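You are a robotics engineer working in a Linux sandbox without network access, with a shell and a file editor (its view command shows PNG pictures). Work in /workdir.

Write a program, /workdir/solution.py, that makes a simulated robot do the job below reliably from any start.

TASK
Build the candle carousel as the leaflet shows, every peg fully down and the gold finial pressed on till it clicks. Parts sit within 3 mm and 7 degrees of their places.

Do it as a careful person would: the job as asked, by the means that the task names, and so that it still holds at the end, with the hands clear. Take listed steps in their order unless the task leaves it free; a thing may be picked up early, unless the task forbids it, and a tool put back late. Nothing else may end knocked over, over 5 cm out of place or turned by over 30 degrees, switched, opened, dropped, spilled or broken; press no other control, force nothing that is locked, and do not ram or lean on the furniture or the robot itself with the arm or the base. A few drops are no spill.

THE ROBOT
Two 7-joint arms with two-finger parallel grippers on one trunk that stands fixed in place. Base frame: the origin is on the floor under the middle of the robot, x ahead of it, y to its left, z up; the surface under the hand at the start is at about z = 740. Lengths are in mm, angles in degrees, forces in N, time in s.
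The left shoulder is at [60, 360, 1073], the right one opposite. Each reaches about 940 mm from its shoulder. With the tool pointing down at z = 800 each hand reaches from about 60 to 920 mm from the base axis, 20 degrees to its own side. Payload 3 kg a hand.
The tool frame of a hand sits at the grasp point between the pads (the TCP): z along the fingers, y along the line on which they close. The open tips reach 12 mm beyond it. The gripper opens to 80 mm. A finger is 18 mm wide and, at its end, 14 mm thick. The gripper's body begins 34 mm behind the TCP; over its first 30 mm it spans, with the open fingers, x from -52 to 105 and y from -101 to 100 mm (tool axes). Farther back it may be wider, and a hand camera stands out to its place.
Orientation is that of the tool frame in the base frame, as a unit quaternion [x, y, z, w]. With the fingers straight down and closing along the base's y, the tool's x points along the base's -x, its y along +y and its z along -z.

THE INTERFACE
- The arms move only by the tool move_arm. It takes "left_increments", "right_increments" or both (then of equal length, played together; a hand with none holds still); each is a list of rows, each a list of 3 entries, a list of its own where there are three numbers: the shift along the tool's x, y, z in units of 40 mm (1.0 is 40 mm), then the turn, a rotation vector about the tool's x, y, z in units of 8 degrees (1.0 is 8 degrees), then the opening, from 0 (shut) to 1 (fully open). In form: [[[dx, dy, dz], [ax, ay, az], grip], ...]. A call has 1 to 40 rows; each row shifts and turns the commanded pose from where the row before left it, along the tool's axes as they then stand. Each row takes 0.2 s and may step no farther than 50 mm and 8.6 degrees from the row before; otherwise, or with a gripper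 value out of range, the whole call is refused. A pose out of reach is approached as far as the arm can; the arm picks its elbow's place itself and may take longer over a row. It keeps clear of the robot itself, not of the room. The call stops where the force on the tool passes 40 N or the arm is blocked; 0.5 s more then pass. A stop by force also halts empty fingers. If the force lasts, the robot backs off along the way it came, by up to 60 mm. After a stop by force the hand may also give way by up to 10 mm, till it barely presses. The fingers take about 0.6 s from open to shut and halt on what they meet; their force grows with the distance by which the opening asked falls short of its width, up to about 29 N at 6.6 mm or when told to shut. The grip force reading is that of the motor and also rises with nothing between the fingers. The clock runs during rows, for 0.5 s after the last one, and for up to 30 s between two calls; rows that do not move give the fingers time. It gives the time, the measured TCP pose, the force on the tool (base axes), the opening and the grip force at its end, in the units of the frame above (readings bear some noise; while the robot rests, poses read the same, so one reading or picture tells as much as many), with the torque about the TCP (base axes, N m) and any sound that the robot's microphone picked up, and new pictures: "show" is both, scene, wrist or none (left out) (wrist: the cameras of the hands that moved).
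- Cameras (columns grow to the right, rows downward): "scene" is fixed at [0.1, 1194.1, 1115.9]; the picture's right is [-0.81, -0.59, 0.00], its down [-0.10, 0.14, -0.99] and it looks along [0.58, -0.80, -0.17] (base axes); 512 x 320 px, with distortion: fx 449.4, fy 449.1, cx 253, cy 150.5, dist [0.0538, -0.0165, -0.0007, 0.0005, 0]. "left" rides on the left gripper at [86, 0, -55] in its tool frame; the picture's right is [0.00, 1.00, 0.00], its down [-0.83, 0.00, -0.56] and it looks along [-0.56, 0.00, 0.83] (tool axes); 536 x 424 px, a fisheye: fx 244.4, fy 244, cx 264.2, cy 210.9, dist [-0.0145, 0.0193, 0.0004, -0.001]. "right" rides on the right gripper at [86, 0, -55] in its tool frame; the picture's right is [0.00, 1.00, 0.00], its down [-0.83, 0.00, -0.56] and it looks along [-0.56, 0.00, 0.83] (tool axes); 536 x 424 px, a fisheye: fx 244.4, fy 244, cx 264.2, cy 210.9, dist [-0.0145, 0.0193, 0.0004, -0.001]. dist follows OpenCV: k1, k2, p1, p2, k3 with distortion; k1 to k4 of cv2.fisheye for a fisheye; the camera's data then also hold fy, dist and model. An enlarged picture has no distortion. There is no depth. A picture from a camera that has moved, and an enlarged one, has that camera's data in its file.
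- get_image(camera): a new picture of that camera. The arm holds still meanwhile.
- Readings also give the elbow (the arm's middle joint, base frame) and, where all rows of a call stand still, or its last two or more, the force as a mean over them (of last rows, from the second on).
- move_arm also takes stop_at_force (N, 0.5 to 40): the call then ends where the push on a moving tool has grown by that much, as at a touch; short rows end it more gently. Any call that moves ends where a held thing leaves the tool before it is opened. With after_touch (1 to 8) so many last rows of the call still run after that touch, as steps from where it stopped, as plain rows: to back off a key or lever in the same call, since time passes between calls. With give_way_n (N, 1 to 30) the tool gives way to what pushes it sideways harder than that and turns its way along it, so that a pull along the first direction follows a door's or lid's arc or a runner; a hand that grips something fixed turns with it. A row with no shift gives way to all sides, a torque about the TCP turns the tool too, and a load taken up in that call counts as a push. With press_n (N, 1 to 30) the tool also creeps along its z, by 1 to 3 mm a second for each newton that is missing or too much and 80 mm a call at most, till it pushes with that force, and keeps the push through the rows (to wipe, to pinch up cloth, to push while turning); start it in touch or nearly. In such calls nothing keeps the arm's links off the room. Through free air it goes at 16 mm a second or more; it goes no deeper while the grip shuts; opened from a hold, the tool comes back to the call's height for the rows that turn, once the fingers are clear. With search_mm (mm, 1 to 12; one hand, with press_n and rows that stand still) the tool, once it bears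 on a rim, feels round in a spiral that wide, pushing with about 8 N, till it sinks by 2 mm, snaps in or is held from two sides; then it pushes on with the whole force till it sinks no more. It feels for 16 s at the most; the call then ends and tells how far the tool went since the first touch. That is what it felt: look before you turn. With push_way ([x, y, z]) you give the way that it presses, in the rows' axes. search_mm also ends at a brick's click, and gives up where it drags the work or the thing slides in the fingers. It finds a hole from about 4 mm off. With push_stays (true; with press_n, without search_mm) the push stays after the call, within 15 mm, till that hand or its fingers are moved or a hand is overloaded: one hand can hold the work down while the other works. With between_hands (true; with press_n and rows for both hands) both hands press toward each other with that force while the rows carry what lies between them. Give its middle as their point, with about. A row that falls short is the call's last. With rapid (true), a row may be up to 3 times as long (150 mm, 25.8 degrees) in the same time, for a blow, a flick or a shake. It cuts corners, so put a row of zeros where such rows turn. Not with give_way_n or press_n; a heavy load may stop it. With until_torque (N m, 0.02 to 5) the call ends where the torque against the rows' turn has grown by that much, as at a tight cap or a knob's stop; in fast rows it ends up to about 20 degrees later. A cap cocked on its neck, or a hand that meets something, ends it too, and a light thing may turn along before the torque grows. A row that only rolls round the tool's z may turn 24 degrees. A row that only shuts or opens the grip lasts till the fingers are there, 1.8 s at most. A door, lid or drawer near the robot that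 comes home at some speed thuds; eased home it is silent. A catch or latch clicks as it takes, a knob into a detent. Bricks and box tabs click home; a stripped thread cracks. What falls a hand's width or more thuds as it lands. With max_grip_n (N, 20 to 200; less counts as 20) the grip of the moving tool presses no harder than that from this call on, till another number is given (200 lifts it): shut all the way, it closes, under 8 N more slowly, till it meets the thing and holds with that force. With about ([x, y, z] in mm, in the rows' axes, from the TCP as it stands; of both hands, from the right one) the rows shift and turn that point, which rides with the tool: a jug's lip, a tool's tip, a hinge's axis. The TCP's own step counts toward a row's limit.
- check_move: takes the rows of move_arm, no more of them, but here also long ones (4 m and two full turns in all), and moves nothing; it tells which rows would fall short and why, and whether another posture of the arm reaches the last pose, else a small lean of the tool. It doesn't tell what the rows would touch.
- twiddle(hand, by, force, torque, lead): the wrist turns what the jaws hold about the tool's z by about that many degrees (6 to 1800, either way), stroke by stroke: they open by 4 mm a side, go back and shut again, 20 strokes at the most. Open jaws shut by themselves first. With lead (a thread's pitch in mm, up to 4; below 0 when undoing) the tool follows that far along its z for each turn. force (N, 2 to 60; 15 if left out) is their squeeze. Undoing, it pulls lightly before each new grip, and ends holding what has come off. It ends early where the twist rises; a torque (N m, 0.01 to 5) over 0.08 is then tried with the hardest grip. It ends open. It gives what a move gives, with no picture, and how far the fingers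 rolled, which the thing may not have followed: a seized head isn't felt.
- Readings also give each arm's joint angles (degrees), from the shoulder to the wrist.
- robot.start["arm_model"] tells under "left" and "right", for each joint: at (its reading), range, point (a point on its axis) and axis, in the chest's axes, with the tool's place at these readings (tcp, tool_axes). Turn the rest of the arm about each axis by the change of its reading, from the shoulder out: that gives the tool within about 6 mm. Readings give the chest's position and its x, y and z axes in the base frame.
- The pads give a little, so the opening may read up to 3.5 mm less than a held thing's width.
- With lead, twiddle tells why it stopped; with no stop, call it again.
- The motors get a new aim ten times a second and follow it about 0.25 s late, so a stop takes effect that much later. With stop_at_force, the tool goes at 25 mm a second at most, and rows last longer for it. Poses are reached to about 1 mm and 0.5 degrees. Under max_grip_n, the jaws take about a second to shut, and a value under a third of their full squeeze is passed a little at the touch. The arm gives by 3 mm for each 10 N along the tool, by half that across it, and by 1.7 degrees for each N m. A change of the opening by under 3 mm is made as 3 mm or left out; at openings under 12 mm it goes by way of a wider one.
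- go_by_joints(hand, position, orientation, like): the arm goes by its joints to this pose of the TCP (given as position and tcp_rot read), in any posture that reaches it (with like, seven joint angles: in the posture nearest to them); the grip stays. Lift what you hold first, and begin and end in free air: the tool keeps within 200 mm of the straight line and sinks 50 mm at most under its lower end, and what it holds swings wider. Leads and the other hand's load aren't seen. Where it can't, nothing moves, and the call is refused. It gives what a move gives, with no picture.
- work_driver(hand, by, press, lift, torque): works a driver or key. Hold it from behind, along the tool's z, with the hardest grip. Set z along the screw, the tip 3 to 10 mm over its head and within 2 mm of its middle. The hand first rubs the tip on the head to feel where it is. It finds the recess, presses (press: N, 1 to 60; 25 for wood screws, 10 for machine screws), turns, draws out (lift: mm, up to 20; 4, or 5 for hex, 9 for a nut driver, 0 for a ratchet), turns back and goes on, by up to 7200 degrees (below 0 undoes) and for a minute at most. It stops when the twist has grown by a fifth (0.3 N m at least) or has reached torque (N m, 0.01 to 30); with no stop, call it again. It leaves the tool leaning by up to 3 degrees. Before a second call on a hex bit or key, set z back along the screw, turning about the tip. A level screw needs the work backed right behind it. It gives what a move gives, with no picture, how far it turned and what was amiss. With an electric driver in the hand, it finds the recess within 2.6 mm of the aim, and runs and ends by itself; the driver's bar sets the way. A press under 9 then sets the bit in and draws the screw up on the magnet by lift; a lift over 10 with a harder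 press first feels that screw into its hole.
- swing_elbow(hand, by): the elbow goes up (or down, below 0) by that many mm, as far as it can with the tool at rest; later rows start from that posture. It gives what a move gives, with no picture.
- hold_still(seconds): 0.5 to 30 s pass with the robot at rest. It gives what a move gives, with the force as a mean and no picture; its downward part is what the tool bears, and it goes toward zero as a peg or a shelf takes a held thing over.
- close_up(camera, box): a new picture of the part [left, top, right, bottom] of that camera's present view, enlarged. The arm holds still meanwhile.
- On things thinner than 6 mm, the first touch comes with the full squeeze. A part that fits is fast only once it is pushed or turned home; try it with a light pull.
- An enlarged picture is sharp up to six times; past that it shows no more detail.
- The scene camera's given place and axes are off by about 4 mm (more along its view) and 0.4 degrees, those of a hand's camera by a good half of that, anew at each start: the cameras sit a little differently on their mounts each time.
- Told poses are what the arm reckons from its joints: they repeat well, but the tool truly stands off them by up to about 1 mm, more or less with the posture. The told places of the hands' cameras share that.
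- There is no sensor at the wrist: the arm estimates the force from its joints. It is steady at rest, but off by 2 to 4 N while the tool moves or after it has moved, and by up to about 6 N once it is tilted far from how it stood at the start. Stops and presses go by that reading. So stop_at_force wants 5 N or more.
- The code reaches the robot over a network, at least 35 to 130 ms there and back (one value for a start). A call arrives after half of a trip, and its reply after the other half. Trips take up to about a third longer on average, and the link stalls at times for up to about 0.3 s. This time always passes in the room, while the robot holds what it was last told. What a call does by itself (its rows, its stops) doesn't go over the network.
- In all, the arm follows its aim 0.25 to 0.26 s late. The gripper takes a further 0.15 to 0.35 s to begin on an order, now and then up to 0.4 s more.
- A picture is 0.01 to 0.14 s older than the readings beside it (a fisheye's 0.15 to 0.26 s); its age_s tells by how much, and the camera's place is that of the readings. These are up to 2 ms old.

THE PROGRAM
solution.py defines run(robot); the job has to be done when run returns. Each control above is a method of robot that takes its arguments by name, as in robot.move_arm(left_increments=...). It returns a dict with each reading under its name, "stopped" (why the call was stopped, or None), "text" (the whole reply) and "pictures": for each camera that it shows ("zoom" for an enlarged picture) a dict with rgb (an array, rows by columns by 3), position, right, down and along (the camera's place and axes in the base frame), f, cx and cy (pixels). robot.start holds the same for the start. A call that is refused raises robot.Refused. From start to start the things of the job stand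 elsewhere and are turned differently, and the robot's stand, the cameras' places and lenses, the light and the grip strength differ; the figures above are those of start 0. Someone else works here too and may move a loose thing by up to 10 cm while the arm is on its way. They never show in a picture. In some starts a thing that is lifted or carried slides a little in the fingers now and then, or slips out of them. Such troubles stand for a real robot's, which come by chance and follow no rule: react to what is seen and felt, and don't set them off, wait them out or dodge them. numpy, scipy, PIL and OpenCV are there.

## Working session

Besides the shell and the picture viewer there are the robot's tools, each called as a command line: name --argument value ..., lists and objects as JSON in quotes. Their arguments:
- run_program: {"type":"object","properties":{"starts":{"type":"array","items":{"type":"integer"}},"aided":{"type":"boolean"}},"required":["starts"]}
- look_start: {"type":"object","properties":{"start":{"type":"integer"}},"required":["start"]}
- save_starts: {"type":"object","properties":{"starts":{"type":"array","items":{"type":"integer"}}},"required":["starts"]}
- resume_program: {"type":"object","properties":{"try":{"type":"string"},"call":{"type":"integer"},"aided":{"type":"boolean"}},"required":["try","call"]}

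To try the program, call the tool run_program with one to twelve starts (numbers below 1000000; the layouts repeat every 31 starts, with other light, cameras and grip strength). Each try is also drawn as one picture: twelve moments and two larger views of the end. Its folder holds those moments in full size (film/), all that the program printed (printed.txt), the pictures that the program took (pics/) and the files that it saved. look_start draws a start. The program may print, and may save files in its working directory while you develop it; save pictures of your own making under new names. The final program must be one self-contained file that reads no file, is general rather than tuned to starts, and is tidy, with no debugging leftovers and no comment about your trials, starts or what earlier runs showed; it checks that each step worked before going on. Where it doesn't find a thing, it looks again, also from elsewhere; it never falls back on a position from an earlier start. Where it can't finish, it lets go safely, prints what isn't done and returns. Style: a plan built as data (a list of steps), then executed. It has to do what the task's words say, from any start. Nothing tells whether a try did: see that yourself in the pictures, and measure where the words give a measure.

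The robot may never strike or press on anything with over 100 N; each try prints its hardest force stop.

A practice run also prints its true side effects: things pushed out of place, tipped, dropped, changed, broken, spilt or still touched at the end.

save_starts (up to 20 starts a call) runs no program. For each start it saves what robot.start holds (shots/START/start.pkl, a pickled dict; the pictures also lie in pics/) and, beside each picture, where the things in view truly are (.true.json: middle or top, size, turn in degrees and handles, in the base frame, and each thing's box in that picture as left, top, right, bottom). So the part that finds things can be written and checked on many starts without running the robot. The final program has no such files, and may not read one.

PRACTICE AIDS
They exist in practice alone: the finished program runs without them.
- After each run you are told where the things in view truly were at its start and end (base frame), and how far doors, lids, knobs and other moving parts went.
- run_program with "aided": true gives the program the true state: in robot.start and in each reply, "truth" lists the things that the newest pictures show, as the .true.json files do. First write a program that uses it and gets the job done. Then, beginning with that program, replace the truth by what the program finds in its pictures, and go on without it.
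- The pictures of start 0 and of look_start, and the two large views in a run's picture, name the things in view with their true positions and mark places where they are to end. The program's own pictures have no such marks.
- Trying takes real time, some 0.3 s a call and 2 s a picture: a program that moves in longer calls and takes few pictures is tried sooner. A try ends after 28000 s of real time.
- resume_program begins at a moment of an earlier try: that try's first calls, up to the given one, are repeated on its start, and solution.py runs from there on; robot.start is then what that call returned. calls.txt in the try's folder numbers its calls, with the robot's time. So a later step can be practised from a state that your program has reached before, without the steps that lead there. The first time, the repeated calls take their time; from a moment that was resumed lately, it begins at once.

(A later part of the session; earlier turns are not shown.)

run_program --starts '[116,74,131,139,141,144,126,134,128]'

```text
start 116: the program ran to its end; ended at 1051 s after 599 calls; force stops 0; side effects: none; picture: runs/029_start116/film.png
truly, at the start (base frame, mm): carousel plinth middle [729.0, -34.0, 756.0], turned 20.0 degrees; carousel turntable middle [804.0, 375.0, 818.0], turned 103.0 degrees; carousel snowman middle [585.0, 273.0, 778.0], turned -179.0 degrees; carousel snowman middle [680.0, 407.0, 778.0], turned 128.0 degrees; carousel snowman middle [585.0, 234.0, 778.0], turned 96.0 degrees; carousel pillar middle [619.0, 371.0, 801.0], turned -91.0 degrees; carousel pillar middle [674.0, 370.0, 801.0], turned -91.0 degrees; carousel pillar middle [729.0, 368.0, 801.0], turned -91.0 degrees; carousel canopy middle [753.0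, 226.0, 760.0], turned -91.0 degrees; vane hub middle [884.0, -393.0, 763.0], turned 12.0 degrees; carousel vane middle [555.0, -255.0, 751.0], turned 65.0 degrees; carousel vane middle [656.0, -247.0, 763.0], turned -92.0 degrees; carousel vane middle [683.0, -445.0, 750.0], turned -38.0 degrees; carousel vane middle [756.0, -250.0, 763.0], turned -92.0 degrees; carousel vane middle [806.0, -251.0, 763.0], turned -92.0 degrees; carousel vane middle [856.0, -253.0, 763.0], turned -92.0 degrees
truly, at the end (base frame, mm): carousel plinth middle [679.0, -4.0, 756.0], turned 20.0 degrees; carousel turntable middle [679.0, -4.0, 818.0], turned 20.0 degrees; carousel snowman middle [650.0, 1.0, 793.0], turned 64.0 degrees; carousel snowman middle [698.0, 19.0, 793.0], turned 85.0 degrees; carousel snowman middle [689.0, -32.0, 793.0], turned 101.0 degrees; carousel pillar middle [746.0, -17.0, 800.0], turned 138.0 degrees; carousel pillar middle [656.0, 60.0, 800.0], turned -102.0 degrees; carousel pillar middle [635.0, -56.0, 800.0], turned -124.0 degrees; carousel canopy middle [668.0, -18.0, 844.0], turned 139.0 degrees; vane hub middle [679.0, -4.0, 885.0], turned 139.0 degrees; carousel vane middle [666.0, -71.0, 892.0], turned -101.0 degrees; carousel vane middle [627.0, 40.0, 893.0], turned 139.0 degrees; carousel vane middle [743.0, 18.0, 893.0], turned 19.0 degrees; carousel vane middle [615.0, -27.0, 892.0], turned -161.0 degrees; carousel vane middle [731.0, -49.0, 892.0], turned -41.0 degrees; carousel vane middle [692.0, 63.0, 893.0], turned 79.0 degrees
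The carousel is built.
built 19 real 2477 MB 432

start 74: the program ran to its end; ended at 1095 s after 599 calls; force stops 0; side effects: none; picture: runs/029_start74/film.png
truly, at the start (base frame, mm): carousel plinth middle [662.0, 81.0, 756.0], turned -172.0 degrees; carousel turntable middle [743.0, 528.0, 810.0], turned 66.0 degrees; carousel snowman middle [556.0, 535.0, 770.0], turned 69.0 degrees; carousel snowman middle [604.0, 536.0, 770.0], turned -98.0 degrees; carousel snowman middle [491.0, 374.0, 778.0], turned 123.0 degrees; carousel pillar middle [504.0, 438.0, 801.0], turned -83.0 degrees; carousel pillar middle [558.0, 444.0, 801.0], turned -83.0 degrees; carousel pillar middle [613.0, 451.0, 801.0], turned -83.0 degrees; carousel canopy middle [657.0, 313.0, 760.0], turned -83.0 degrees; vane hub middle [746.0, -314.0, 764.0], turned -89.0 degrees; carousel vane middle [516.0, -154.0, 763.0], turned -84.0 degrees; carousel vane middle [566.0, -149.0, 763.0], turned -84.0 degrees; carousel vane middle [616.0, -144.0, 763.0], turned -84.0 degrees; carousel vane middle [517.0, -346.0, 750.0], turned 138.0 degrees; carousel vane middle [715.0, -134.0, 763.0], turned -84.0 degrees; carousel vane middle [765.0, -129.0, 763.0], turned -84.0 degrees
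truly, at the end (base frame, mm): carousel plinth middle [642.0, 66.0, 756.0], turned -172.0 degrees; carousel turntable middle [642.0, 66.0, 818.0], turned 68.0 degrees; carousel snowman middle [670.0, 55.0, 793.0], turned -9.0 degrees; carousel snowman middle [638.0, 96.0, 793.0], turned -101.0 degrees; carousel snowman middle [618.0, 47.0, 793.0], turned 173.0 degrees; carousel pillar middle [579.0, 91.0, 800.0], turned -149.0 degrees; carousel pillar middle [651.0, -2.0, 800.0], turned -168.0 degrees; carousel pillar middle [696.0, 107.0, 800.0], turned -125.0 degrees; carousel canopy middle [645.0, 48.0, 844.0], turned -172.0 degrees; vane hub middle [642.0, 66.0, 885.0], turned -112.0 degrees; carousel vane middle [667.0, 129.0, 893.0], turned 68.0 degrees; carousel vane middle [710.0, 75.0, 893.0], turned 8.0 degrees; carousel vane middle [574.0, 56.0, 892.0], turned -172.0 degrees; carousel vane middle [617.0, 2.0, 892.0], turned -112.0 degrees; carousel vane middle [600.0, 119.0, 893.0], turned 128.0 degrees; carousel vane middle [684.0, 12.0, 892.0], turned -52.0 degrees
The carousel is built.
built 19 real 2697 MB 431

start 131: the program ran to its end; ended at 1127 s after 626 calls; force stops 0; side effects: none; picture: runs/029_start131/film.png
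truly, at the start (base frame, mm): carousel plinth middle [686.0, -77.0, 756.0], turned -41.0 degrees; carousel turntable middle [847.0, 379.0, 818.0], turned -169.0 degrees; carousel snowman middle [707.0, 377.0, 778.0], turned 144.0 degrees; carousel snowman middle [602.0, 106.0, 770.0], turned 154.0 degrees; carousel snowman middle [678.0, 164.0, 778.0], turned 173.0 degrees; carousel pillar middle [630.0, 340.0, 801.0], turned -90.0 degrees; carousel pillar middle [685.0, 340.0, 801.0], turned -90.0 degrees; carousel pillar middle [740.0, 340.0, 801.0], turned -90.0 degrees; carousel canopy middle [767.0, 198.0, 760.0], turned -90.0 degrees; vane hub middle [867.0, -443.0, 764.0], turned -157.0 degrees; carousel vane middle [603.0, -315.0, 763.0], turned -88.0 degrees; carousel vane middle [653.0, -313.0, 763.0], turned -88.0 degrees; carousel vane middle [703.0, -311.0, 763.0], turned -88.0 degrees; carousel vane middle [656.0, -500.0, 754.0], turned -165.0 degrees; carousel vane middle [803.0, -306.0, 763.0], turned -88.0 degrees; carousel vane middle [853.0, -304.0, 763.0], turned -88.0 degrees
truly, at the end (base frame, mm): carousel plinth middle [650.0, -47.0, 756.0], turned -40.0 degrees; carousel turntable middle [650.0, -47.0, 818.0], turned 82.0 degrees; carousel snowman middle [639.0, -19.0, 793.0], turned 149.0 degrees; carousel snowman middle [632.0, -71.0, 793.0], turned 100.0 degrees; carousel snowman middle [680.0, -52.0, 793.0], turned -119.0 degrees; carousel pillar middle [673.0, -111.0, 800.0], turned 17.0 degrees; carousel pillar middle [583.0, -35.0, 800.0], turned -96.0 degrees; carousel pillar middle [694.0, 5.0, 800.0], turned -79.0 degrees; carousel canopy middle [656.0, -64.0, 844.0], turned -161.0 degrees; vane hub middle [650.0, -47.0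, 885.0], turned -40.0 degrees; carousel vane middle [662.0, 20.0, 893.0], turned 80.0 degrees; carousel vane middle [598.0, -3.0, 893.0], turned 140.0 degrees; carousel vane middle [586.0, -70.0, 892.0], turned -160.0 degrees; carousel vane middle [703.0, -91.0, 892.0], turned -40.0 degrees; carousel vane middle [638.0, -114.0, 892.0], turned -100.0 degrees; carousel vane middle [714.0, -24.0, 893.0], turned 20.0 degrees
The carousel is built.
built 19 real 2773 MB 461

start 139: the program ran to its end; ended at 1113 s after 639 calls; force stops 0; side effects: none; picture: runs/029_start139/film.png
truly, at the start (base frame, mm): carousel plinth middle [683.0, 49.0, 756.0], turned -172.0 degrees; carousel turntable middle [723.0, 435.0, 818.0], turned -62.0 degrees; carousel snowman middle [538.0, 488.0, 770.0], turned 35.0 degrees; carousel snowman middle [853.0, 288.0, 751.0], turned -81.0 degrees; carousel snowman middle [621.0, 377.0, 778.0], turned -86.0 degrees; carousel pillar middle [506.0, 407.0, 801.0], turned -85.0 degrees; carousel pillar middle [561.0, 412.0, 801.0], turned -85.0 degrees; carousel pillar middle [616.0, 417.0, 801.0], turned -85.0 degrees; carousel canopy middle [655.0, 278.0, 760.0], turned -85.0 degrees; vane hub middle [775.0, -359.0, 764.0], turned 119.0 degrees; carousel vane middle [473.0, -173.0, 749.0], turned -92.0 degrees; carousel vane middle [557.0, -224.0, 763.0], turned -92.0 degrees; carousel vane middle [607.0, -226.0, 763.0], turned -92.0 degrees; carousel vane middle [657.0, -228.0, 763.0], turned -92.0 degrees; carousel vane middle [707.0, -230.0, 763.0], turned -92.0 degrees; carousel vane middle [757.0, -232.0, 763.0], turned -92.0 degrees
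truly, at the end (base frame, mm): carousel plinth middle [659.0, 38.0, 756.0], turned -172.0 degrees; carousel turntable middle [659.0, 38.0, 818.0], turned -172.0 degrees; carousel snowman middle [635.0, 20.0, 793.0], turned 176.0 degrees; carousel snowman middle [687.0, 27.0, 793.0], turned -40.0 degrees; carousel snowman middle [655.0, 68.0, 793.0], turned 29.0 degrees; carousel pillar middle [596.0, 64.0, 800.0], turned -137.0 degrees; carousel pillar middle [668.0, -29.0, 800.0], turned 137.0 degrees; carousel pillar middle [713.0, 80.0, 800.0], turned -103.0 degrees; carousel canopy middle [661.0, 21.0, 844.0], turned -172.0 degrees; vane hub middle [659.0, 38.0, 885.0], turned 69.0 degrees; carousel vane middle [635.0, -25.0, 893.0], turned -111.0 degrees; carousel vane middle [726.0, 49.0, 892.0], turned 9.0 degrees; carousel vane middle [616.0, 91.0, 892.0], turned 129.0 degrees; carousel vane middle [702.0, -14.0, 893.0], turned -51.0 degrees; carousel vane middle [592.0, 27.0, 892.0], turned -171.0 degrees; carousel vane middle [683.0, 102.0, 892.0], turned 69.0 degrees
a part slipped out of the left hand.
The carousel is built.
built 19 real 2636 MB 459

start 141: the program ran to its end; ended at 1032 s after 562 calls; force stops 0; side effects: none; picture: runs/029_start141/film.png
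truly, at the start (base frame, mm): carousel plinth middle [669.0, -27.0, 756.0], turned 135.0 degrees; carousel turntable middle [796.0, 394.0, 818.0], turned 40.0 degrees; carousel snowman middle [797.0, 250.0, 778.0], turned -63.0 degrees; carousel snowman middle [538.0, 438.0, 770.0], turned -159.0 degrees; carousel snowman middle [608.0, 105.0, 751.0], turned -109.0 degrees; carousel pillar middle [556.0, 363.0, 801.0], turned -90.0 degrees; carousel pillar middle [611.0, 362.0, 801.0], turned -90.0 degrees; carousel pillar middle [666.0, 362.0, 801.0], turned -90.0 degrees; carousel canopy middle [692.0, 220.0, 760.0], turned -90.0 degrees; vane hub middle [608.0, -439.0, 764.0], turned 168.0 degrees; carousel vane middle [570.0, -249.0, 763.0], turned -90.0 degrees; carousel vane middle [620.0, -249.0, 763.0], turned -90.0 degrees; carousel vane middle [794.0, -439.0, 752.0], turned -15.0 degrees; carousel vane middle [720.0, -249.0, 763.0], turned -90.0 degrees; carousel vane middle [770.0, -249.0, 763.0], turned -90.0 degrees; carousel vane middle [820.0, -249.0, 763.0], turned -90.0 degrees
truly, at the end (base frame, mm): carousel plinth middle [669.0, -27.0, 756.0], turned 135.0 degrees; carousel turntable middle [669.0, -27.0, 818.0], turned 14.0 degrees; carousel snowman middle [691.0, -6.0, 793.0], turned -141.0 degrees; carousel snowman middle [640.0, -19.0, 793.0], turned -38.0 degrees; carousel snowman middle [677.0, -56.0, 793.0], turned -34.0 degrees; carousel pillar middle [735.0, -44.0, 800.0], turned 106.0 degrees; carousel pillar middle [621.0, -75.0, 800.0], turned -117.0 degrees; carousel pillar middle [651.0, 39.0, 800.0], turned -101.0 degrees; carousel canopy middle [657.0, -39.0, 844.0], turned 135.0 degrees; vane hub middle [669.0, -27.0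, 885.0], turned -165.0 degrees; carousel vane middle [651.0, -93.0, 892.0], turned -105.0 degrees; carousel vane middle [688.0, 39.0, 893.0], turned 75.0 degrees; carousel vane middle [735.0, -10.0, 893.0], turned 15.0 degrees; carousel vane middle [603.0, -44.0, 892.0], turned -165.0 degrees; carousel vane middle [622.0, 22.0, 893.0], turned 135.0 degrees; carousel vane middle [717.0, -76.0, 892.0], turned -45.0 degrees
The carousel is built.
built 19 real 2409 MB 336

start 144: the program ran to its end; ended at 978 s after 556 calls; force stops 0; side effects: none; picture: runs/029_start144/film.png
truly, at the start (base frame, mm): carousel plinth middle [649.0, 136.0, 756.0], turned 41.0 degrees; carousel turntable middle [729.0, 513.0, 819.0], turned -90.0 degrees; carousel snowman middle [515.0, 641.0, 751.0], turned -4.0 degrees; carousel snowman middle [636.0, 588.0, 770.0], turned -92.0 degrees; carousel snowman middle [607.0, 499.0, 778.0], turned -130.0 degrees; carousel pillar middle [529.0, 537.0, 801.0], turned -90.0 degrees; carousel pillar middle [584.0, 537.0, 801.0], turned -90.0 degrees; carousel pillar middle [639.0, 537.0, 801.0], turned -90.0 degrees; carousel canopy middle [667.0, 396.0, 760.0], turned -90.0 degrees; vane hub middle [782.0, -303.0, 762.0], turned 125.0 degrees; carousel vane middle [492.0, -116.0, 750.0], turned -49.0 degrees; carousel vane middle [557.0, -104.0, 763.0], turned -89.0 degrees; carousel vane middle [607.0, -103.0, 763.0], turned -89.0 degrees; carousel vane middle [657.0, -103.0, 763.0], turned -89.0 degrees; carousel vane middle [707.0, -102.0, 763.0], turned -89.0 degrees; carousel vane middle [757.0, -102.0, 763.0], turned -89.0 degrees
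truly, at the end (base frame, mm): carousel plinth middle [610.0, 103.0, 756.0], turned 41.0 degrees; carousel turntable middle [610.0, 103.0, 818.0], turned -78.0 degrees; carousel snowman middle [619.0, 131.0, 793.0], turned -167.0 degrees; carousel snowman middle [630.0, 80.0, 793.0], turned 148.0 degrees; carousel snowman middle [581.0, 96.0, 793.0], turned 168.0 degrees; carousel pillar middle [588.0, 38.0, 800.0], turned 157.0 degrees; carousel pillar middle [565.0, 154.0, 800.0], turned -92.0 degrees; carousel pillar middle [677.0, 116.0, 800.0], turned -135.0 degrees; carousel canopy middle [627.0, 106.0, 844.0], turned -79.0 degrees; vane hub middle [610.0, 103.0, 885.0], turned 101.0 degrees; carousel vane middle [545.0, 125.0, 892.0], turned 161.0 degrees; carousel vane middle [558.0, 58.0, 893.0], turned -139.0 degrees; carousel vane middle [596.0, 170.0, 892.0], turned 101.0 degrees; carousel vane middle [674.0, 81.0, 893.0], turned -19.0 degrees; carousel vane middle [661.0, 148.0, 892.0], turned 41.0 degrees; carousel vane middle [623.0, 36.0, 893.0], turned -79.0 degrees
The carousel is built.
built 19 real 2340 MB 397

start 126: the program ran to its end; ended at 1153 s after 673 calls; force stops 0; side effects: none; picture: runs/029_start126/film.png
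truly, at the start (base frame, mm): carousel plinth middle [761.0, 141.0, 756.0], turned -179.0 degrees; carousel turntable middle [920.0, 492.0, 807.0], turned -88.0 degrees; carousel snowman middle [587.0, 552.0, 770.0], turned -170.0 degrees; carousel snowman middle [704.0, 402.0, 762.0], turned -100.0 degrees; carousel snowman middle [628.0, 327.0, 778.0], turned 151.0 degrees; carousel pillar middle [630.0, 540.0, 801.0], turned -90.0 degrees; carousel pillar middle [685.0, 540.0, 801.0], turned -90.0 degrees; carousel pillar middle [740.0, 540.0, 801.0], turned -90.0 degrees; carousel canopy middle [767.0, 398.0, 760.0], turned -90.0 degrees; vane hub middle [859.0, -253.0, 764.0], turned -114.0 degrees; carousel vane middle [594.0, -74.0, 763.0], turned -91.0 degrees; carousel vane middle [644.0, -75.0, 763.0], turned -91.0 degrees; carousel vane middle [644.0, -249.0, 758.0], turned -22.0 degrees; carousel vane middle [717.0, -33.0, 750.0], turned -97.0 degrees; carousel vane middle [794.0, -77.0, 763.0], turned -91.0 degrees; carousel vane middle [844.0, -78.0, 763.0], turned -91.0 degrees
truly, at the end (base frame, mm): carousel plinth middle [643.0, 123.0, 756.0], turned 179.0 degrees; carousel turntable middle [642.0, 123.0, 818.0], turned 179.0 degrees; carousel snowman middle [668.0, 107.0, 793.0], turned 86.0 degrees; carousel snowman middle [616.0, 108.0, 793.0], turned -88.0 degrees; carousel snowman middle [643.0, 153.0, 793.0], turned 166.0 degrees; carousel pillar middle [584.0, 158.0, 800.0], turned -52.0 degrees; carousel pillar middle [641.0, 55.0, 800.0], turned -99.0 degrees; carousel pillar middle [702.0, 156.0, 800.0], turned -147.0 degrees; carousel canopy middle [658.0, 131.0, 844.0], turned -61.0 degrees; vane hub middle [642.0, 123.0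, 885.0], turned -1.0 degrees; carousel vane middle [574.0, 124.0, 892.0], turned 179.0 degrees; carousel vane middle [677.0, 181.0, 893.0], turned 59.0 degrees; carousel vane middle [607.0, 64.0, 892.0], turned -121.0 degrees; carousel vane middle [675.0, 63.0, 893.0], turned -61.0 degrees; carousel vane middle [609.0, 183.0, 892.0], turned 119.0 degrees; carousel vane middle [711.0, 121.0, 893.0], turned -1.0 degrees
The carousel is built.
built 19 real 2881 MB 438

start 134: the program ran to its end; ended at 1376 s after 780 calls; force stops 0; side effects: none; picture: runs/029_start134/film.png
truly, at the start (base frame, mm): carousel plinth middle [632.0, 19.0, 756.0], turned 138.0 degrees; carousel turntable middle [757.0, 457.0, 807.0], turned -178.0 degrees; carousel snowman middle [773.0, 275.0, 778.0], turned 25.0 degrees; carousel snowman middle [562.0, 269.0, 778.0], turned 109.0 degrees; carousel snowman middle [791.0, 227.0, 778.0], turned 93.0 degrees; carousel pillar middle [530.0, 390.0, 801.0], turned -90.0 degrees; carousel pillar middle [585.0, 390.0, 801.0], turned -90.0 degrees; carousel pillar middle [640.0, 390.0, 801.0], turned -90.0 degrees; carousel canopy middle [667.0, 248.0, 760.0], turned -90.0 degrees; vane hub middle [767.0, -391.0, 764.0], turned 116.0 degrees; carousel vane middle [507.0, -261.0, 763.0], turned -81.0 degrees; carousel vane middle [556.0, -254.0, 763.0], turned -81.0 degrees; carousel vane middle [523.0, -453.0, 750.0], turned 166.0 degrees; carousel vane middle [618.0, -190.0, 750.0], turned 90.0 degrees; carousel vane middle [705.0, -231.0, 763.0], turned -81.0 degrees; carousel vane middle [754.0, -224.0, 763.0], turned -81.0 degrees
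truly, at the end (base frame, mm): carousel plinth middle [632.0, 19.0, 756.0], turned 138.0 degrees; carousel turntable middle [632.0, 19.0, 818.0], turned 19.0 degrees; carousel snowman middle [641.0, -9.0, 793.0], turned -179.0 degrees; carousel snowman middle [651.0, 42.0, 793.0], turned 63.0 degrees; carousel snowman middle [603.0, 25.0, 793.0], turned 146.0 degrees; carousel pillar middle [587.0, -32.0, 800.0], turned 165.0 degrees; carousel pillar middle [611.0, 84.0, 800.0], turned -89.0 degrees; carousel pillar middle [699.0, 5.0, 800.0], turned -95.0 degrees; carousel canopy middle [649.0, 16.0, 844.0], turned -102.0 degrees; vane hub middle [632.0, 19.0, 885.0], turned 139.0 degrees; carousel vane middle [580.0, 63.0, 893.0], turned 139.0 degrees; carousel vane middle [645.0, 86.0, 893.0], turned 79.0 degrees; carousel vane middle [619.0, -48.0, 892.0], turned -101.0 degrees; carousel vane middle [683.0, -26.0, 892.0], turned -41.0 degrees; carousel vane middle [567.0, -4.0, 892.0], turned -161.0 degrees; carousel vane middle [696.0, 41.0, 893.0], turned 19.0 degrees
a part slipped out of the right hand.
the snowman did not go in.
the vane has shifted in the fingers.
a vane is not where it was.
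The carousel is built.
built 19 real 3313 MB 350

start 128: the program ran to its end; ended at 193 s after 131 calls; force stops 0; side effects: none; picture: runs/029_start128/film.png
truly, at the start (base frame, mm): carousel plinth middle [724.0, 52.0, 756.0], turned -81.0 degrees; carousel turntable middle [903.0, 371.0, 810.0], turned -109.0 degrees; carousel snowman middle [588.0, 245.0, 770.0], turned 23.0 degrees; carousel snowman middle [884.0, 154.0, 751.0], turned 0.0 degrees; carousel snowman middle [693.0, 282.0, 759.0], turned 90.0 degrees; carousel pillar middle [630.0, 440.0, 801.0], turned -90.0 degrees; carousel pillar middle [685.0, 440.0, 801.0], turned -90.0 degrees; carousel pillar middle [740.0, 440.0, 801.0], turned -90.0 degrees; carousel canopy middle [767.0, 298.0, 760.0], turned -90.0 degrees; vane hub middle [847.0, -327.0, 764.0], turned 158.0 degrees; carousel vane middle [586.0, -156.0, 754.0], turned -110.0 degrees; carousel vane middle [661.0, -156.0, 763.0], turned -98.0 degrees; carousel vane middle [711.0, -163.0, 763.0], turned -98.0 degrees; carousel vane middle [760.0, -171.0, 763.0], turned -98.0 degrees; carousel vane middle [810.0, -178.0, 763.0], turned -98.0 degrees; carousel vane middle [859.0, -185.0, 763.0], turned -98.0 degrees
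truly, at the end (base frame, mm): carousel plinth middle [640.0, 66.0, 756.0], turned -81.0 degrees; carousel turntable middle [971.0, 399.0, 807.0], turned -107.0 degrees; carousel snowman middle [588.0, 245.0, 770.0], turned 23.0 degrees; carousel snowman middle [884.0, 154.0, 751.0], turned 0.0 degrees; carousel snowman middle [693.0, 282.0, 759.0], turned 90.0 degrees; carousel pillar middle [630.0, 440.0, 801.0], turned -90.0 degrees; carousel pillar middle [685.0, 440.0, 801.0], turned -90.0 degrees; carousel pillar middle [740.0, 440.0, 801.0], turned -90.0 degrees; carousel canopy middle [767.0, 298.0, 760.0], turned -90.0 degrees; vane hub middle [847.0, -327.0, 764.0], turned 158.0 degrees; carousel vane middle [586.0, -156.0, 754.0], turned -110.0 degrees; carousel vane middle [661.0, -156.0, 763.0], turned -98.0 degrees; carousel vane middle [711.0, -163.0, 763.0], turned -98.0 degrees; carousel vane middle [760.0, -171.0, 763.0], turned -98.0 degrees; carousel vane middle [810.0, -178.0, 763.0], turned -98.0 degrees; carousel vane middle [859.0, -185.0, 763.0], turned -98.0 degrees
a turntable is not where it was.
there is no way to take a turntable.
there is no way to take a turntable.
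there is no way to take a turntable.
there is no way to take a turntable.
there is no way to take a turntable.
there is no way to take a turntable.
ments)
    ~~~~~~^^^^^^^^^^^^^^^^^^
  File "solution.py", line 2211, in advance
    if not self.fetch(step, things) and not any(self.fetch(step_of(t), [t], True) for t in scene.beside(things)):
           ~~~~~~~~~~^^^^^^^^^^^^^^
  File "solution.py", line 2371, in f
    if self.troubles >= ABORT or time.time() - T0 > LONGEST_RUN or max([t.layings for t in self.scene.things] + [0]) > 3: raise RuntimeError('dev abort')
                                                                                                                          ^^^^^^^^^^^^^^^^^^^^^^^^^^^^^^^
RuntimeError: dev abort

built 0 real 507 MB 400
```

```bash
cd /workdir; wc -l src/*; cat src/i_grips*; cat dev/state.py
```

```text
   113 src/a_geometry.py
   166 src/b_shapes.py
    78 src/c_parts.py
   245 src/d_vision.py
    42 src/e_hand.py
   222 src/f_arm.py
    71 src/g_kinds.py
   269 src/h_scene.py
   144 src/i_grips.py
   302 src/j_plan.py
   152 src/k_work.py
   505 src/l_build.py
  2309 total


# ---------------------------------------------------------------- ways to hold the parts

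# The tool's pose in the part's axes as the fingers begin to close, and once the part has come to rest in them.
GRIP = np.dtype([('tool', float, (4, 4)), ('held', float, (4, 4)), ('width', int), ('opening', int), ('cost', float),
                 ('firm', bool)])
FLIPS = round_about(2)
ANY, STEEP = np.arange(-90, 91, 15), np.arange(-45, 46, 15)


def across_axis(height, width, fold=0, cost=0.0, pitches=ANY, backs=(0, 3, 6), frame=SAME):
    """Grips across a turned part's axis; pitched ones are also drawn back from it, for a part that lies."""
    frames = turn('z', np.arange(0, 360 / fold if fold else 1, 15)) @ shift(z=height) @ frame
    return [(tool, tool, width, width + 10, cost + (back / 7) ** 2, True)
            for pitch in pitches for back in (backs if abs(pitch) >= 30 else backs[:1])
            for tool in frames @ shift(back * np.sign(pitch)) @ turn('y', pitch) @ DOWN @ shift(z=-2)]


def across_bar(frames, width, cost=0.0, rolls=(0,), backs=(0, 3, 6), pitches=STEEP, skews=(0,), firm=True):
    """Grips that close along a frame's y and come from its z; rolled or skewed ones turn the bar square as they close."""
    grips = []
    for pitch, back, roll, skew in combinations(pitches, backs, rolls, skews):
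        tails = shift(z=back) @ turn('y', pitch) @ DOWN @ shift(z=-2) @ FLIPS
        opening = width + (10 if firm else 7) + (7 if width < 3 else 0) + min(abs(roll), 20) // 4 + abs(skew) // 3
        price = cost + (back / 7) ** 2 + min(abs(roll) / 13, 1.8) ** 2 + (skew / 18) ** 2
        grips += [(tool, held, width, opening, price, firm)
                  for tool, held in zip(product(frames, turn('x', roll), turn('z', skew), tails), product(frames, tails))]
    return grips


def by_bar(places, pitches, cost, rolls, backs):
    """Grips from above on a vane's bar; they keep off the root of the blade, on which it would pivot."""
    return [grip for x, pitch in combinations(places, pitches)
            for grip in across_bar(shift(min(x, 23 + pitch / 6), 0, 5), 9, cost + (x - 13) / 12, rolls, backs, (pitch,))]


def by_tenon():
    """Grips on the two ends of a vane's tenon, with the inner finger just clear of the bar."""
    grips = []
    for pitch in ANY:
        c, s = np.cos(np.radians(pitch)), abs(np.sin(np.radians(pitch)))
        tcp = shift(np.sign(pitch) * max(0, 12 * s - 9 * c - 2.5), 0, 1.5 + 12 * c + 9 * s)
        tools = turn('x', 180) @ turn('z', 90) @ tcp @ turn('y', pitch) @ DOWN @ FLIPS
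        grips += [(tool, tool, 10, 20, 1.5, False) for tool in tools]
    return grips


def pinches(heights, width, cost=0.0, backs=(3, 6)):
    """Rough grips on a round part that lies: shallow, skewed or off the middle of the pads."""
    return across_bar(shift(z=heights) @ turn('y', 90), width, cost, backs=backs, skews=(0, -15, 15, -30, 30), firm=False)


def families(kind):
    """The grips on a kind of part that are tried first."""
    if kind is VANE:
        blade = shift(86, 0, 4.7) @ tipped(-60, 120, axis='x') @ shift(z=9)
        end = shift(93, 0, 4.7) @ turn('x', -60) @ turn('y', 90)
        sides = shift(20, 0, 5) @ tipped(90, -90, 180, axis='x')
        return (by_bar((13, 18, 23), STEEP, 0, (0, -8, 8, -16, 16, -22, 22), (0, 3, 6))
                + by_bar((18, 23), (-37, -22, -8, 8, 22, 37), 0.2, (0,), (0, 3, 5))
                + across_bar(sides, 10, 0.5, (0, -8, 8, -16, 16), (3, 6), (-30, -15, 0, 15, 30))
                + across_bar(blade, 2, 0, (0, -10, 10, -20, 20, -28, 28), (0, 3), (-30, 0, 30, 45), firm=False)
                + across_bar(end, 2, backs=(0,), pitches=(-30, 0, 30), firm=False) + by_tenon())
    deep = (0, 3, 6, 8.5)
    return {PLINTH: across_bar(turn('z', 60) @ shift(74, 0, 35) @ round_about(24)[:12], 21, backs=(0,)),
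            RIGHT_TRAY: across_bar(shift([-30, -65, -100], -60, 20), 26, backs=(0, 3)),
            TURNTABLE: across_axis(122, 6, 3, 0.3, STEEP, (0,)) + across_axis(70, 12, 3, 0, ANY, (0,)),
            SNOWMAN: across_axis(42, 19) + across_axis(22, 23, cost=0.5),
            PILLAR: across_axis(85, 17) + across_axis(52, 17, cost=0.2),
            CANDLE: sum((across_axis(z, 13, cost=cost, backs=deep) for z, cost in ((43, 0), (50, 0.4), (30, 0.3))), []),
            CANOPY: across_bar(shift(44, 0, 6), 25, backs=(0, 3)),
            HUB: across_axis(15, 56, 6, backs=(0,)) + across_axis(9, 56, 6, 1, STEEP, (0,), DOWN),
            FINIAL: across_axis(25, 21)}[kind]


def rough_families(kind):
    """The grips that only serve to get a part out of an awkward place."""
    if kind is VANE:
        bar = product(shift([1, 9, 17, 25, 33], 0, 5), tipped(0, 90, -90, 180, axis='x'))
        options = {'backs': (5, 8.5), 'pitches': (-40, -20, 0, 20, 40), 'firm': False}
        return (across_bar(bar, 10, 0, (0, -15, 15, -30, 30, 45), skews=(0, -20, 20), **options)
                + across_bar(shift(z=-1) @ tipped(90, -90, axis='x'), 22, 0, (0, -15, 15), **options))
    ends = across_bar(shift(z=30) @ turn('x', 90), 60, 2, backs=(3, 6), firm=False)
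    return {SNOWMAN: pinches([15, 21], 23) + pinches([38, 44], 19, 0.3) + pinches([61], 12, 0.6) + pinches([0], 6, 1, (0, 2)) + ends,
            FINIAL: pinches([20, 25, 30], 21) + pinches([2], 16, 1),
            HUB: across_axis(15, 56, 6, 0, (30, 37), (3, 6, 9)),
            PILLAR: pinches([18, 52, 86], 17), CANDLE: pinches([10, 28, 44], 13, backs=(6, 8.5))}.get(kind, [])


@cache
def grips_of(kind, rough=False):
    """The grips on a kind of part in which only the pads touch it."""
    grips = np.array(rough_families(kind) if rough else families(kind), GRIP)
    held, first, index = unique_holds(grips)
    clear = []
    for T, width in zip(held, grips['width'][first].tolist()):
        gaps = depths(np.concatenate([hand_shape(width).solids, CAMERA.solids]), carry(inv(T), kind.points[::3])).min(1)
        clear.append(gaps[:4].min() > -0.7 and gaps[4:].min() > 4)
    return grips[np.array(clear, bool)[index]]


def unique_holds(grips):
    """The different ways in which the grips end up, the first grip of each, and which one each grip has."""
    held, first, index = np.unique(grips['held'].round(3) + 0.0, axis=0, return_index=True, return_inverse=True)
    return held, first, index.ravel()


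def are_square(grips):
    """Which of the grips leave the part as it is when the fingers close."""
    return np.isclose(grips['tool'], grips['held']).all((1, 2))


def elbow_room(hold, tools, opening):
    """How far a second hand at some poses on a part keeps from the one that holds it: 1 is ample, under 0.7 too little."""
    first, second = np.vstack([hand_points(int(hold[name])) for name in ('width', 'opening')]), hand_points(int(opening))
    between, room = inv(hold['held']) @ tools, np.ones(len(tools))
    for fingers, gap in ((True, 6), (False, 18)):
        tree = cKDTree(first[(first[:, 2] > -33) == fingers])
        for back in (0, 20, 45):
            todo = room > 0.7
            distance = tree.query(carry(between[todo] @ shift(z=-back), second), distance_upper_bound=gap + 12)[0]
            room[todo] = np.minimum(room[todo], (distance / (gap + 12 * (second[:, 2] < -33))).min(1))
    return room


@cache
def passes(kind):
    """Pairs of grips that are too loose for setting a part in, and grips from above that the other hand can then take."""
    grips = grips_of(kind)
    _, first, index = unique_holds(grips)
    takers = np.flatnonzero(are_square(grips) & grips['firm'] & (grips['held'][:, 2, 2] < -0.75))
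    return [(index == k, takers[elbow_room(hold, grips['held'][takers], grips['opening'][takers].max()) == 1])
            for k, hold in enumerate(grips[first]) if not hold['firm']]


def likenesses(kind):
    """The turns after which a part looks the same."""
    return round_about(kind.fold or 24)


def levelled(kind, T):
    """The same pose; a round part's is turned about its axis so that its y is level."""
    return T if kind.fold else T @ turn('z', np.degrees(np.arctan2(T[2, 1], T[2, 0])))
# scene_of(run, call) -> scene, arms from a checkpoint; why(scene, arms, thing) explains missing grasps
exec(open("/workdir/dev/t_plan.py").read().split("\nif __name__")[0])
def scene_of(run,call):
    d=pickle.load(open(f'/workdir/runs/{run}/{"end" if call=="end" else f"cp{call}"}.pkl','rb'))
    class R: start=pickle.load(open(f'/workdir/runs/{run}/start.pkl','rb'))
    arms=[Arm(R,k) for k in ('left','right')]
    sc=Scene(); sc.table=np.unpackbits(d['table']).reshape(CELLS); th=sc.things=[Thing(KN[n],T,st) for n,T,st,b in d['things']]
    for t,r in zip(th,d['things']): t.base=None if r[3] is None else th[r[3]]
    for a,(m,o,l,g) in zip(arms,d['arms']):
        a.mount,a.opening,a.load=m,o,None if l is None else th[l]
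        if g is not None:
            a.hold=np.zeros(1,GRIP)[0]
            for k in g: a.hold[k]=g[k]
    return sc,arms
def why(sc,arms,t,top=2):
    room,around=Room(sc.but(t)),Room(sc.but())
    print(t.kind.name,t.middle,'low',t.points[:,2].min().round(1),'z',t.T[:3,2],'x',t.T[:3,0])
    for rough in (False,True):
        g=grips_of(t.kind,rough)
        if not len(g): continue
        if t.kind is VANE and t.T[2,2]>.99: g=g[are_square(g)]
        tools=product(levelled(t.kind,t.T),likenesses(t.kind))[None]@g['tool'][:,None]
        gi=np.repeat(np.arange(len(g)),tools.shape[1]); tools=tools.reshape(-1,4,4); ok=angle(tools[:,:3,2],-UP)<70
        tools,gi=tools[ok],gi[ok]; M=[]; Wp=[]
        for i,T in zip(gi,tools):
            c,o=hand_points(int(g['width'][i])),hand_points(int(g['opening'][i])); worst=[]
            def m(r,P,pts):
                W=carry(P,pts); body=pts[:,2]<-33
                v=(W[:,2]-r.maps[(r.levels(pts,1+2*body),)+cells(W)]-np.where(body,4,.7)); worst.append((v.min(),pts[v.argmin()].round(),W[v.argmin()].round())); return v
            mo=m(room,T,o); f=o[:,2]>-33
            M.append([m(room,T,c[c[:,2]>-33]).min(),mo[f].min(),mo[~f].min(),m(around,T@shift(z=-APPROACH),o).min()]); Wp.append(min(worst,key=lambda w:w[0])[1:])
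        M=np.array(M); A=np.array([room.arm_cost(a,tools) for a in arms]).min(0)
        print(' rough' if rough else ' fine',len(M),'closed,open,body,approach,arm',(M>0).sum(0),np.isfinite(A).sum(),'fingers&body',(M[:,:3]>0).all(1).sum(),'all',((M>0).all(1)&np.isfinite(A)).sum())
        for k in np.argsort(-M.min(1)+99*~np.isfinite(A))[:top]: print('    ',M[k],A[k].round(1),g['tool'][gi[k]][:3,3],tools[k][:3,2],g['width'][gi[k]],*Wp[k])
def plot(sc,path='/workdir/view/a.png',marks=()):
    h=relief(sc.but()); im=cv2.applyColorMap(np.uint8(np.clip((h-740)**.5*16,0,255)),cv2.COLORMAP_TURBO); im[sc.table==0]//=2
    for p in marks: cv2.circle(im,tuple(int(v) for v in cells(np.array(p))[::-1]),4,(255,255,255),-1)
    cv2.imwrite(path,im[100:800,250:1550][::-1,::-1])
```

```bash
cd /workdir; ls runs | tail -12; cat dev/lg.sh; dev/lg.sh 029_start128 | tail -60
```

```text
028_start75
028_start80
028_start88
029_start116
029_start126
029_start128
029_start131
029_start134
029_start139
029_start141
029_start144
029_start74
#!/bin/bash
# usage: lg.sh run from_pattern  -> level 1 log from the first line matching
grep '^1' /workdir/runs/$1/log.txt | grep -v -e found -e sweep | cut -c3-170 | sed -e 's/ \[0. 0. 0.\]//g' -e 's/^    / /' | sed -n "/${2:-CP}/,/${3:-NEVERMATCH}/p"
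CP 0 survey   real 0 MB (115, 110)
 calibrate pads 0.76 [-0.5 -0.   0.8] [-0.  0.  0.]
 calibrate pads 0.81 [ 2.6  1.1 -5.7] [-0.  0.  0.]
 correct right tray 0.41 [ 726.1 -227.2  739.6] [-0.1  0.3 -8.5]
 correct left tray 0.55 [745.  349.5 739.4] [0.  0.  0.1]
 correct plinth 0.59 [724.5  51.  740.3] [-0.1  0.3  8.6]
CP 46 draw_near   real 254 MB (279, 194)
CP 46 shove ['plinth', 'plinth']  real 254 MB (279, 194)
 base plinth 0.50 [-0.3  0.  -0.9] [ 0.1 -0.2 -0.1]
 base plinth 0.44 [ 0.4 -0.6 -0.3] [ 0.  -0.1  0.3]
CP 61 fetch ['turntable']  real 309 MB (400, 194)
 review turntable 0.03 [912.2 369.3 740.9] [  0.7 -11.6 -20.5]
 again turntable 0.07 [925.7 385.5 786.8] [-119.9   51.1  107.9]
 TROUBLE a turntable is not where it was 0.00
CP 68 look_for   real 336 MB (400, 195)
CP 68 scan   real 336 MB (400, 195)
 correct left tray 0.51 [745.4 349.8 739.4] [0.1 0.3 0. ]
CP 82 fetch ['turntable']  real 380 MB (400, 196)
 review turntable 0.84 [951.8 390.6 739.8] [ -9.3  15.2 -18.5]
 review turntable 0.85 [951.8 390.7 739.6] [ -9.3  15.1 -18.5]
 TROUBLE there is no way to take a turntable 0.00
CP 91 fetch ['turntable']  real 412 MB (400, 196)
 review turntable 0.82 [951.6 390.7 740.1] [ -9.3  15.2 -18.6]
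 review turntable 0.83 [951.4 390.7 740.1] [ -9.3  15.3 -18.5]
 TROUBLE there is no way to take a turntable 0.00
CP 99 fetch ['turntable']  real 431 MB (400, 196)
 review turntable 0.82 [951.4 390.6 740.2] [ -9.3  15.3 -18.5]
 review turntable 0.83 [952.1 390.8 739.7] [ -9.3  15.1 -18.5]
 TROUBLE there is no way to take a turntable 0.00
CP 107 fetch ['turntable']  real 452 MB (400, 196)
 review turntable 0.82 [951.8 390.5 739.9] [ -9.3  15.1 -18.5]
 review turntable 0.83 [951.9 390.7 739.8] [ -9.3  15.1 -18.5]
 TROUBLE there is no way to take a turntable 0.00
CP 115 fetch ['turntable']  real 473 MB (400, 196)
 review turntable 0.85 [951.9 390.5 739.7] [ -9.3  15.1 -18.5]
 review turntable 0.84 [951.8 390.6 739.8] [ -9.3  15.2 -18.5]
 TROUBLE there is no way to take a turntable 0.00
CP 123 fetch ['turntable']  real 490 MB (400, 196)
 review turntable 0.84 [951.7 390.6 740. ] [ -9.3  15.2 -18.5]
 review turntable 0.81 [951.4 390.5 740.4] [ -9.3  15.3 -18.6]
 TROUBLE there is no way to take a turntable 0.00
CP 131 fetch ['turntable']  real 507 MB (400, 196)
Traceback (most recent call last):
```

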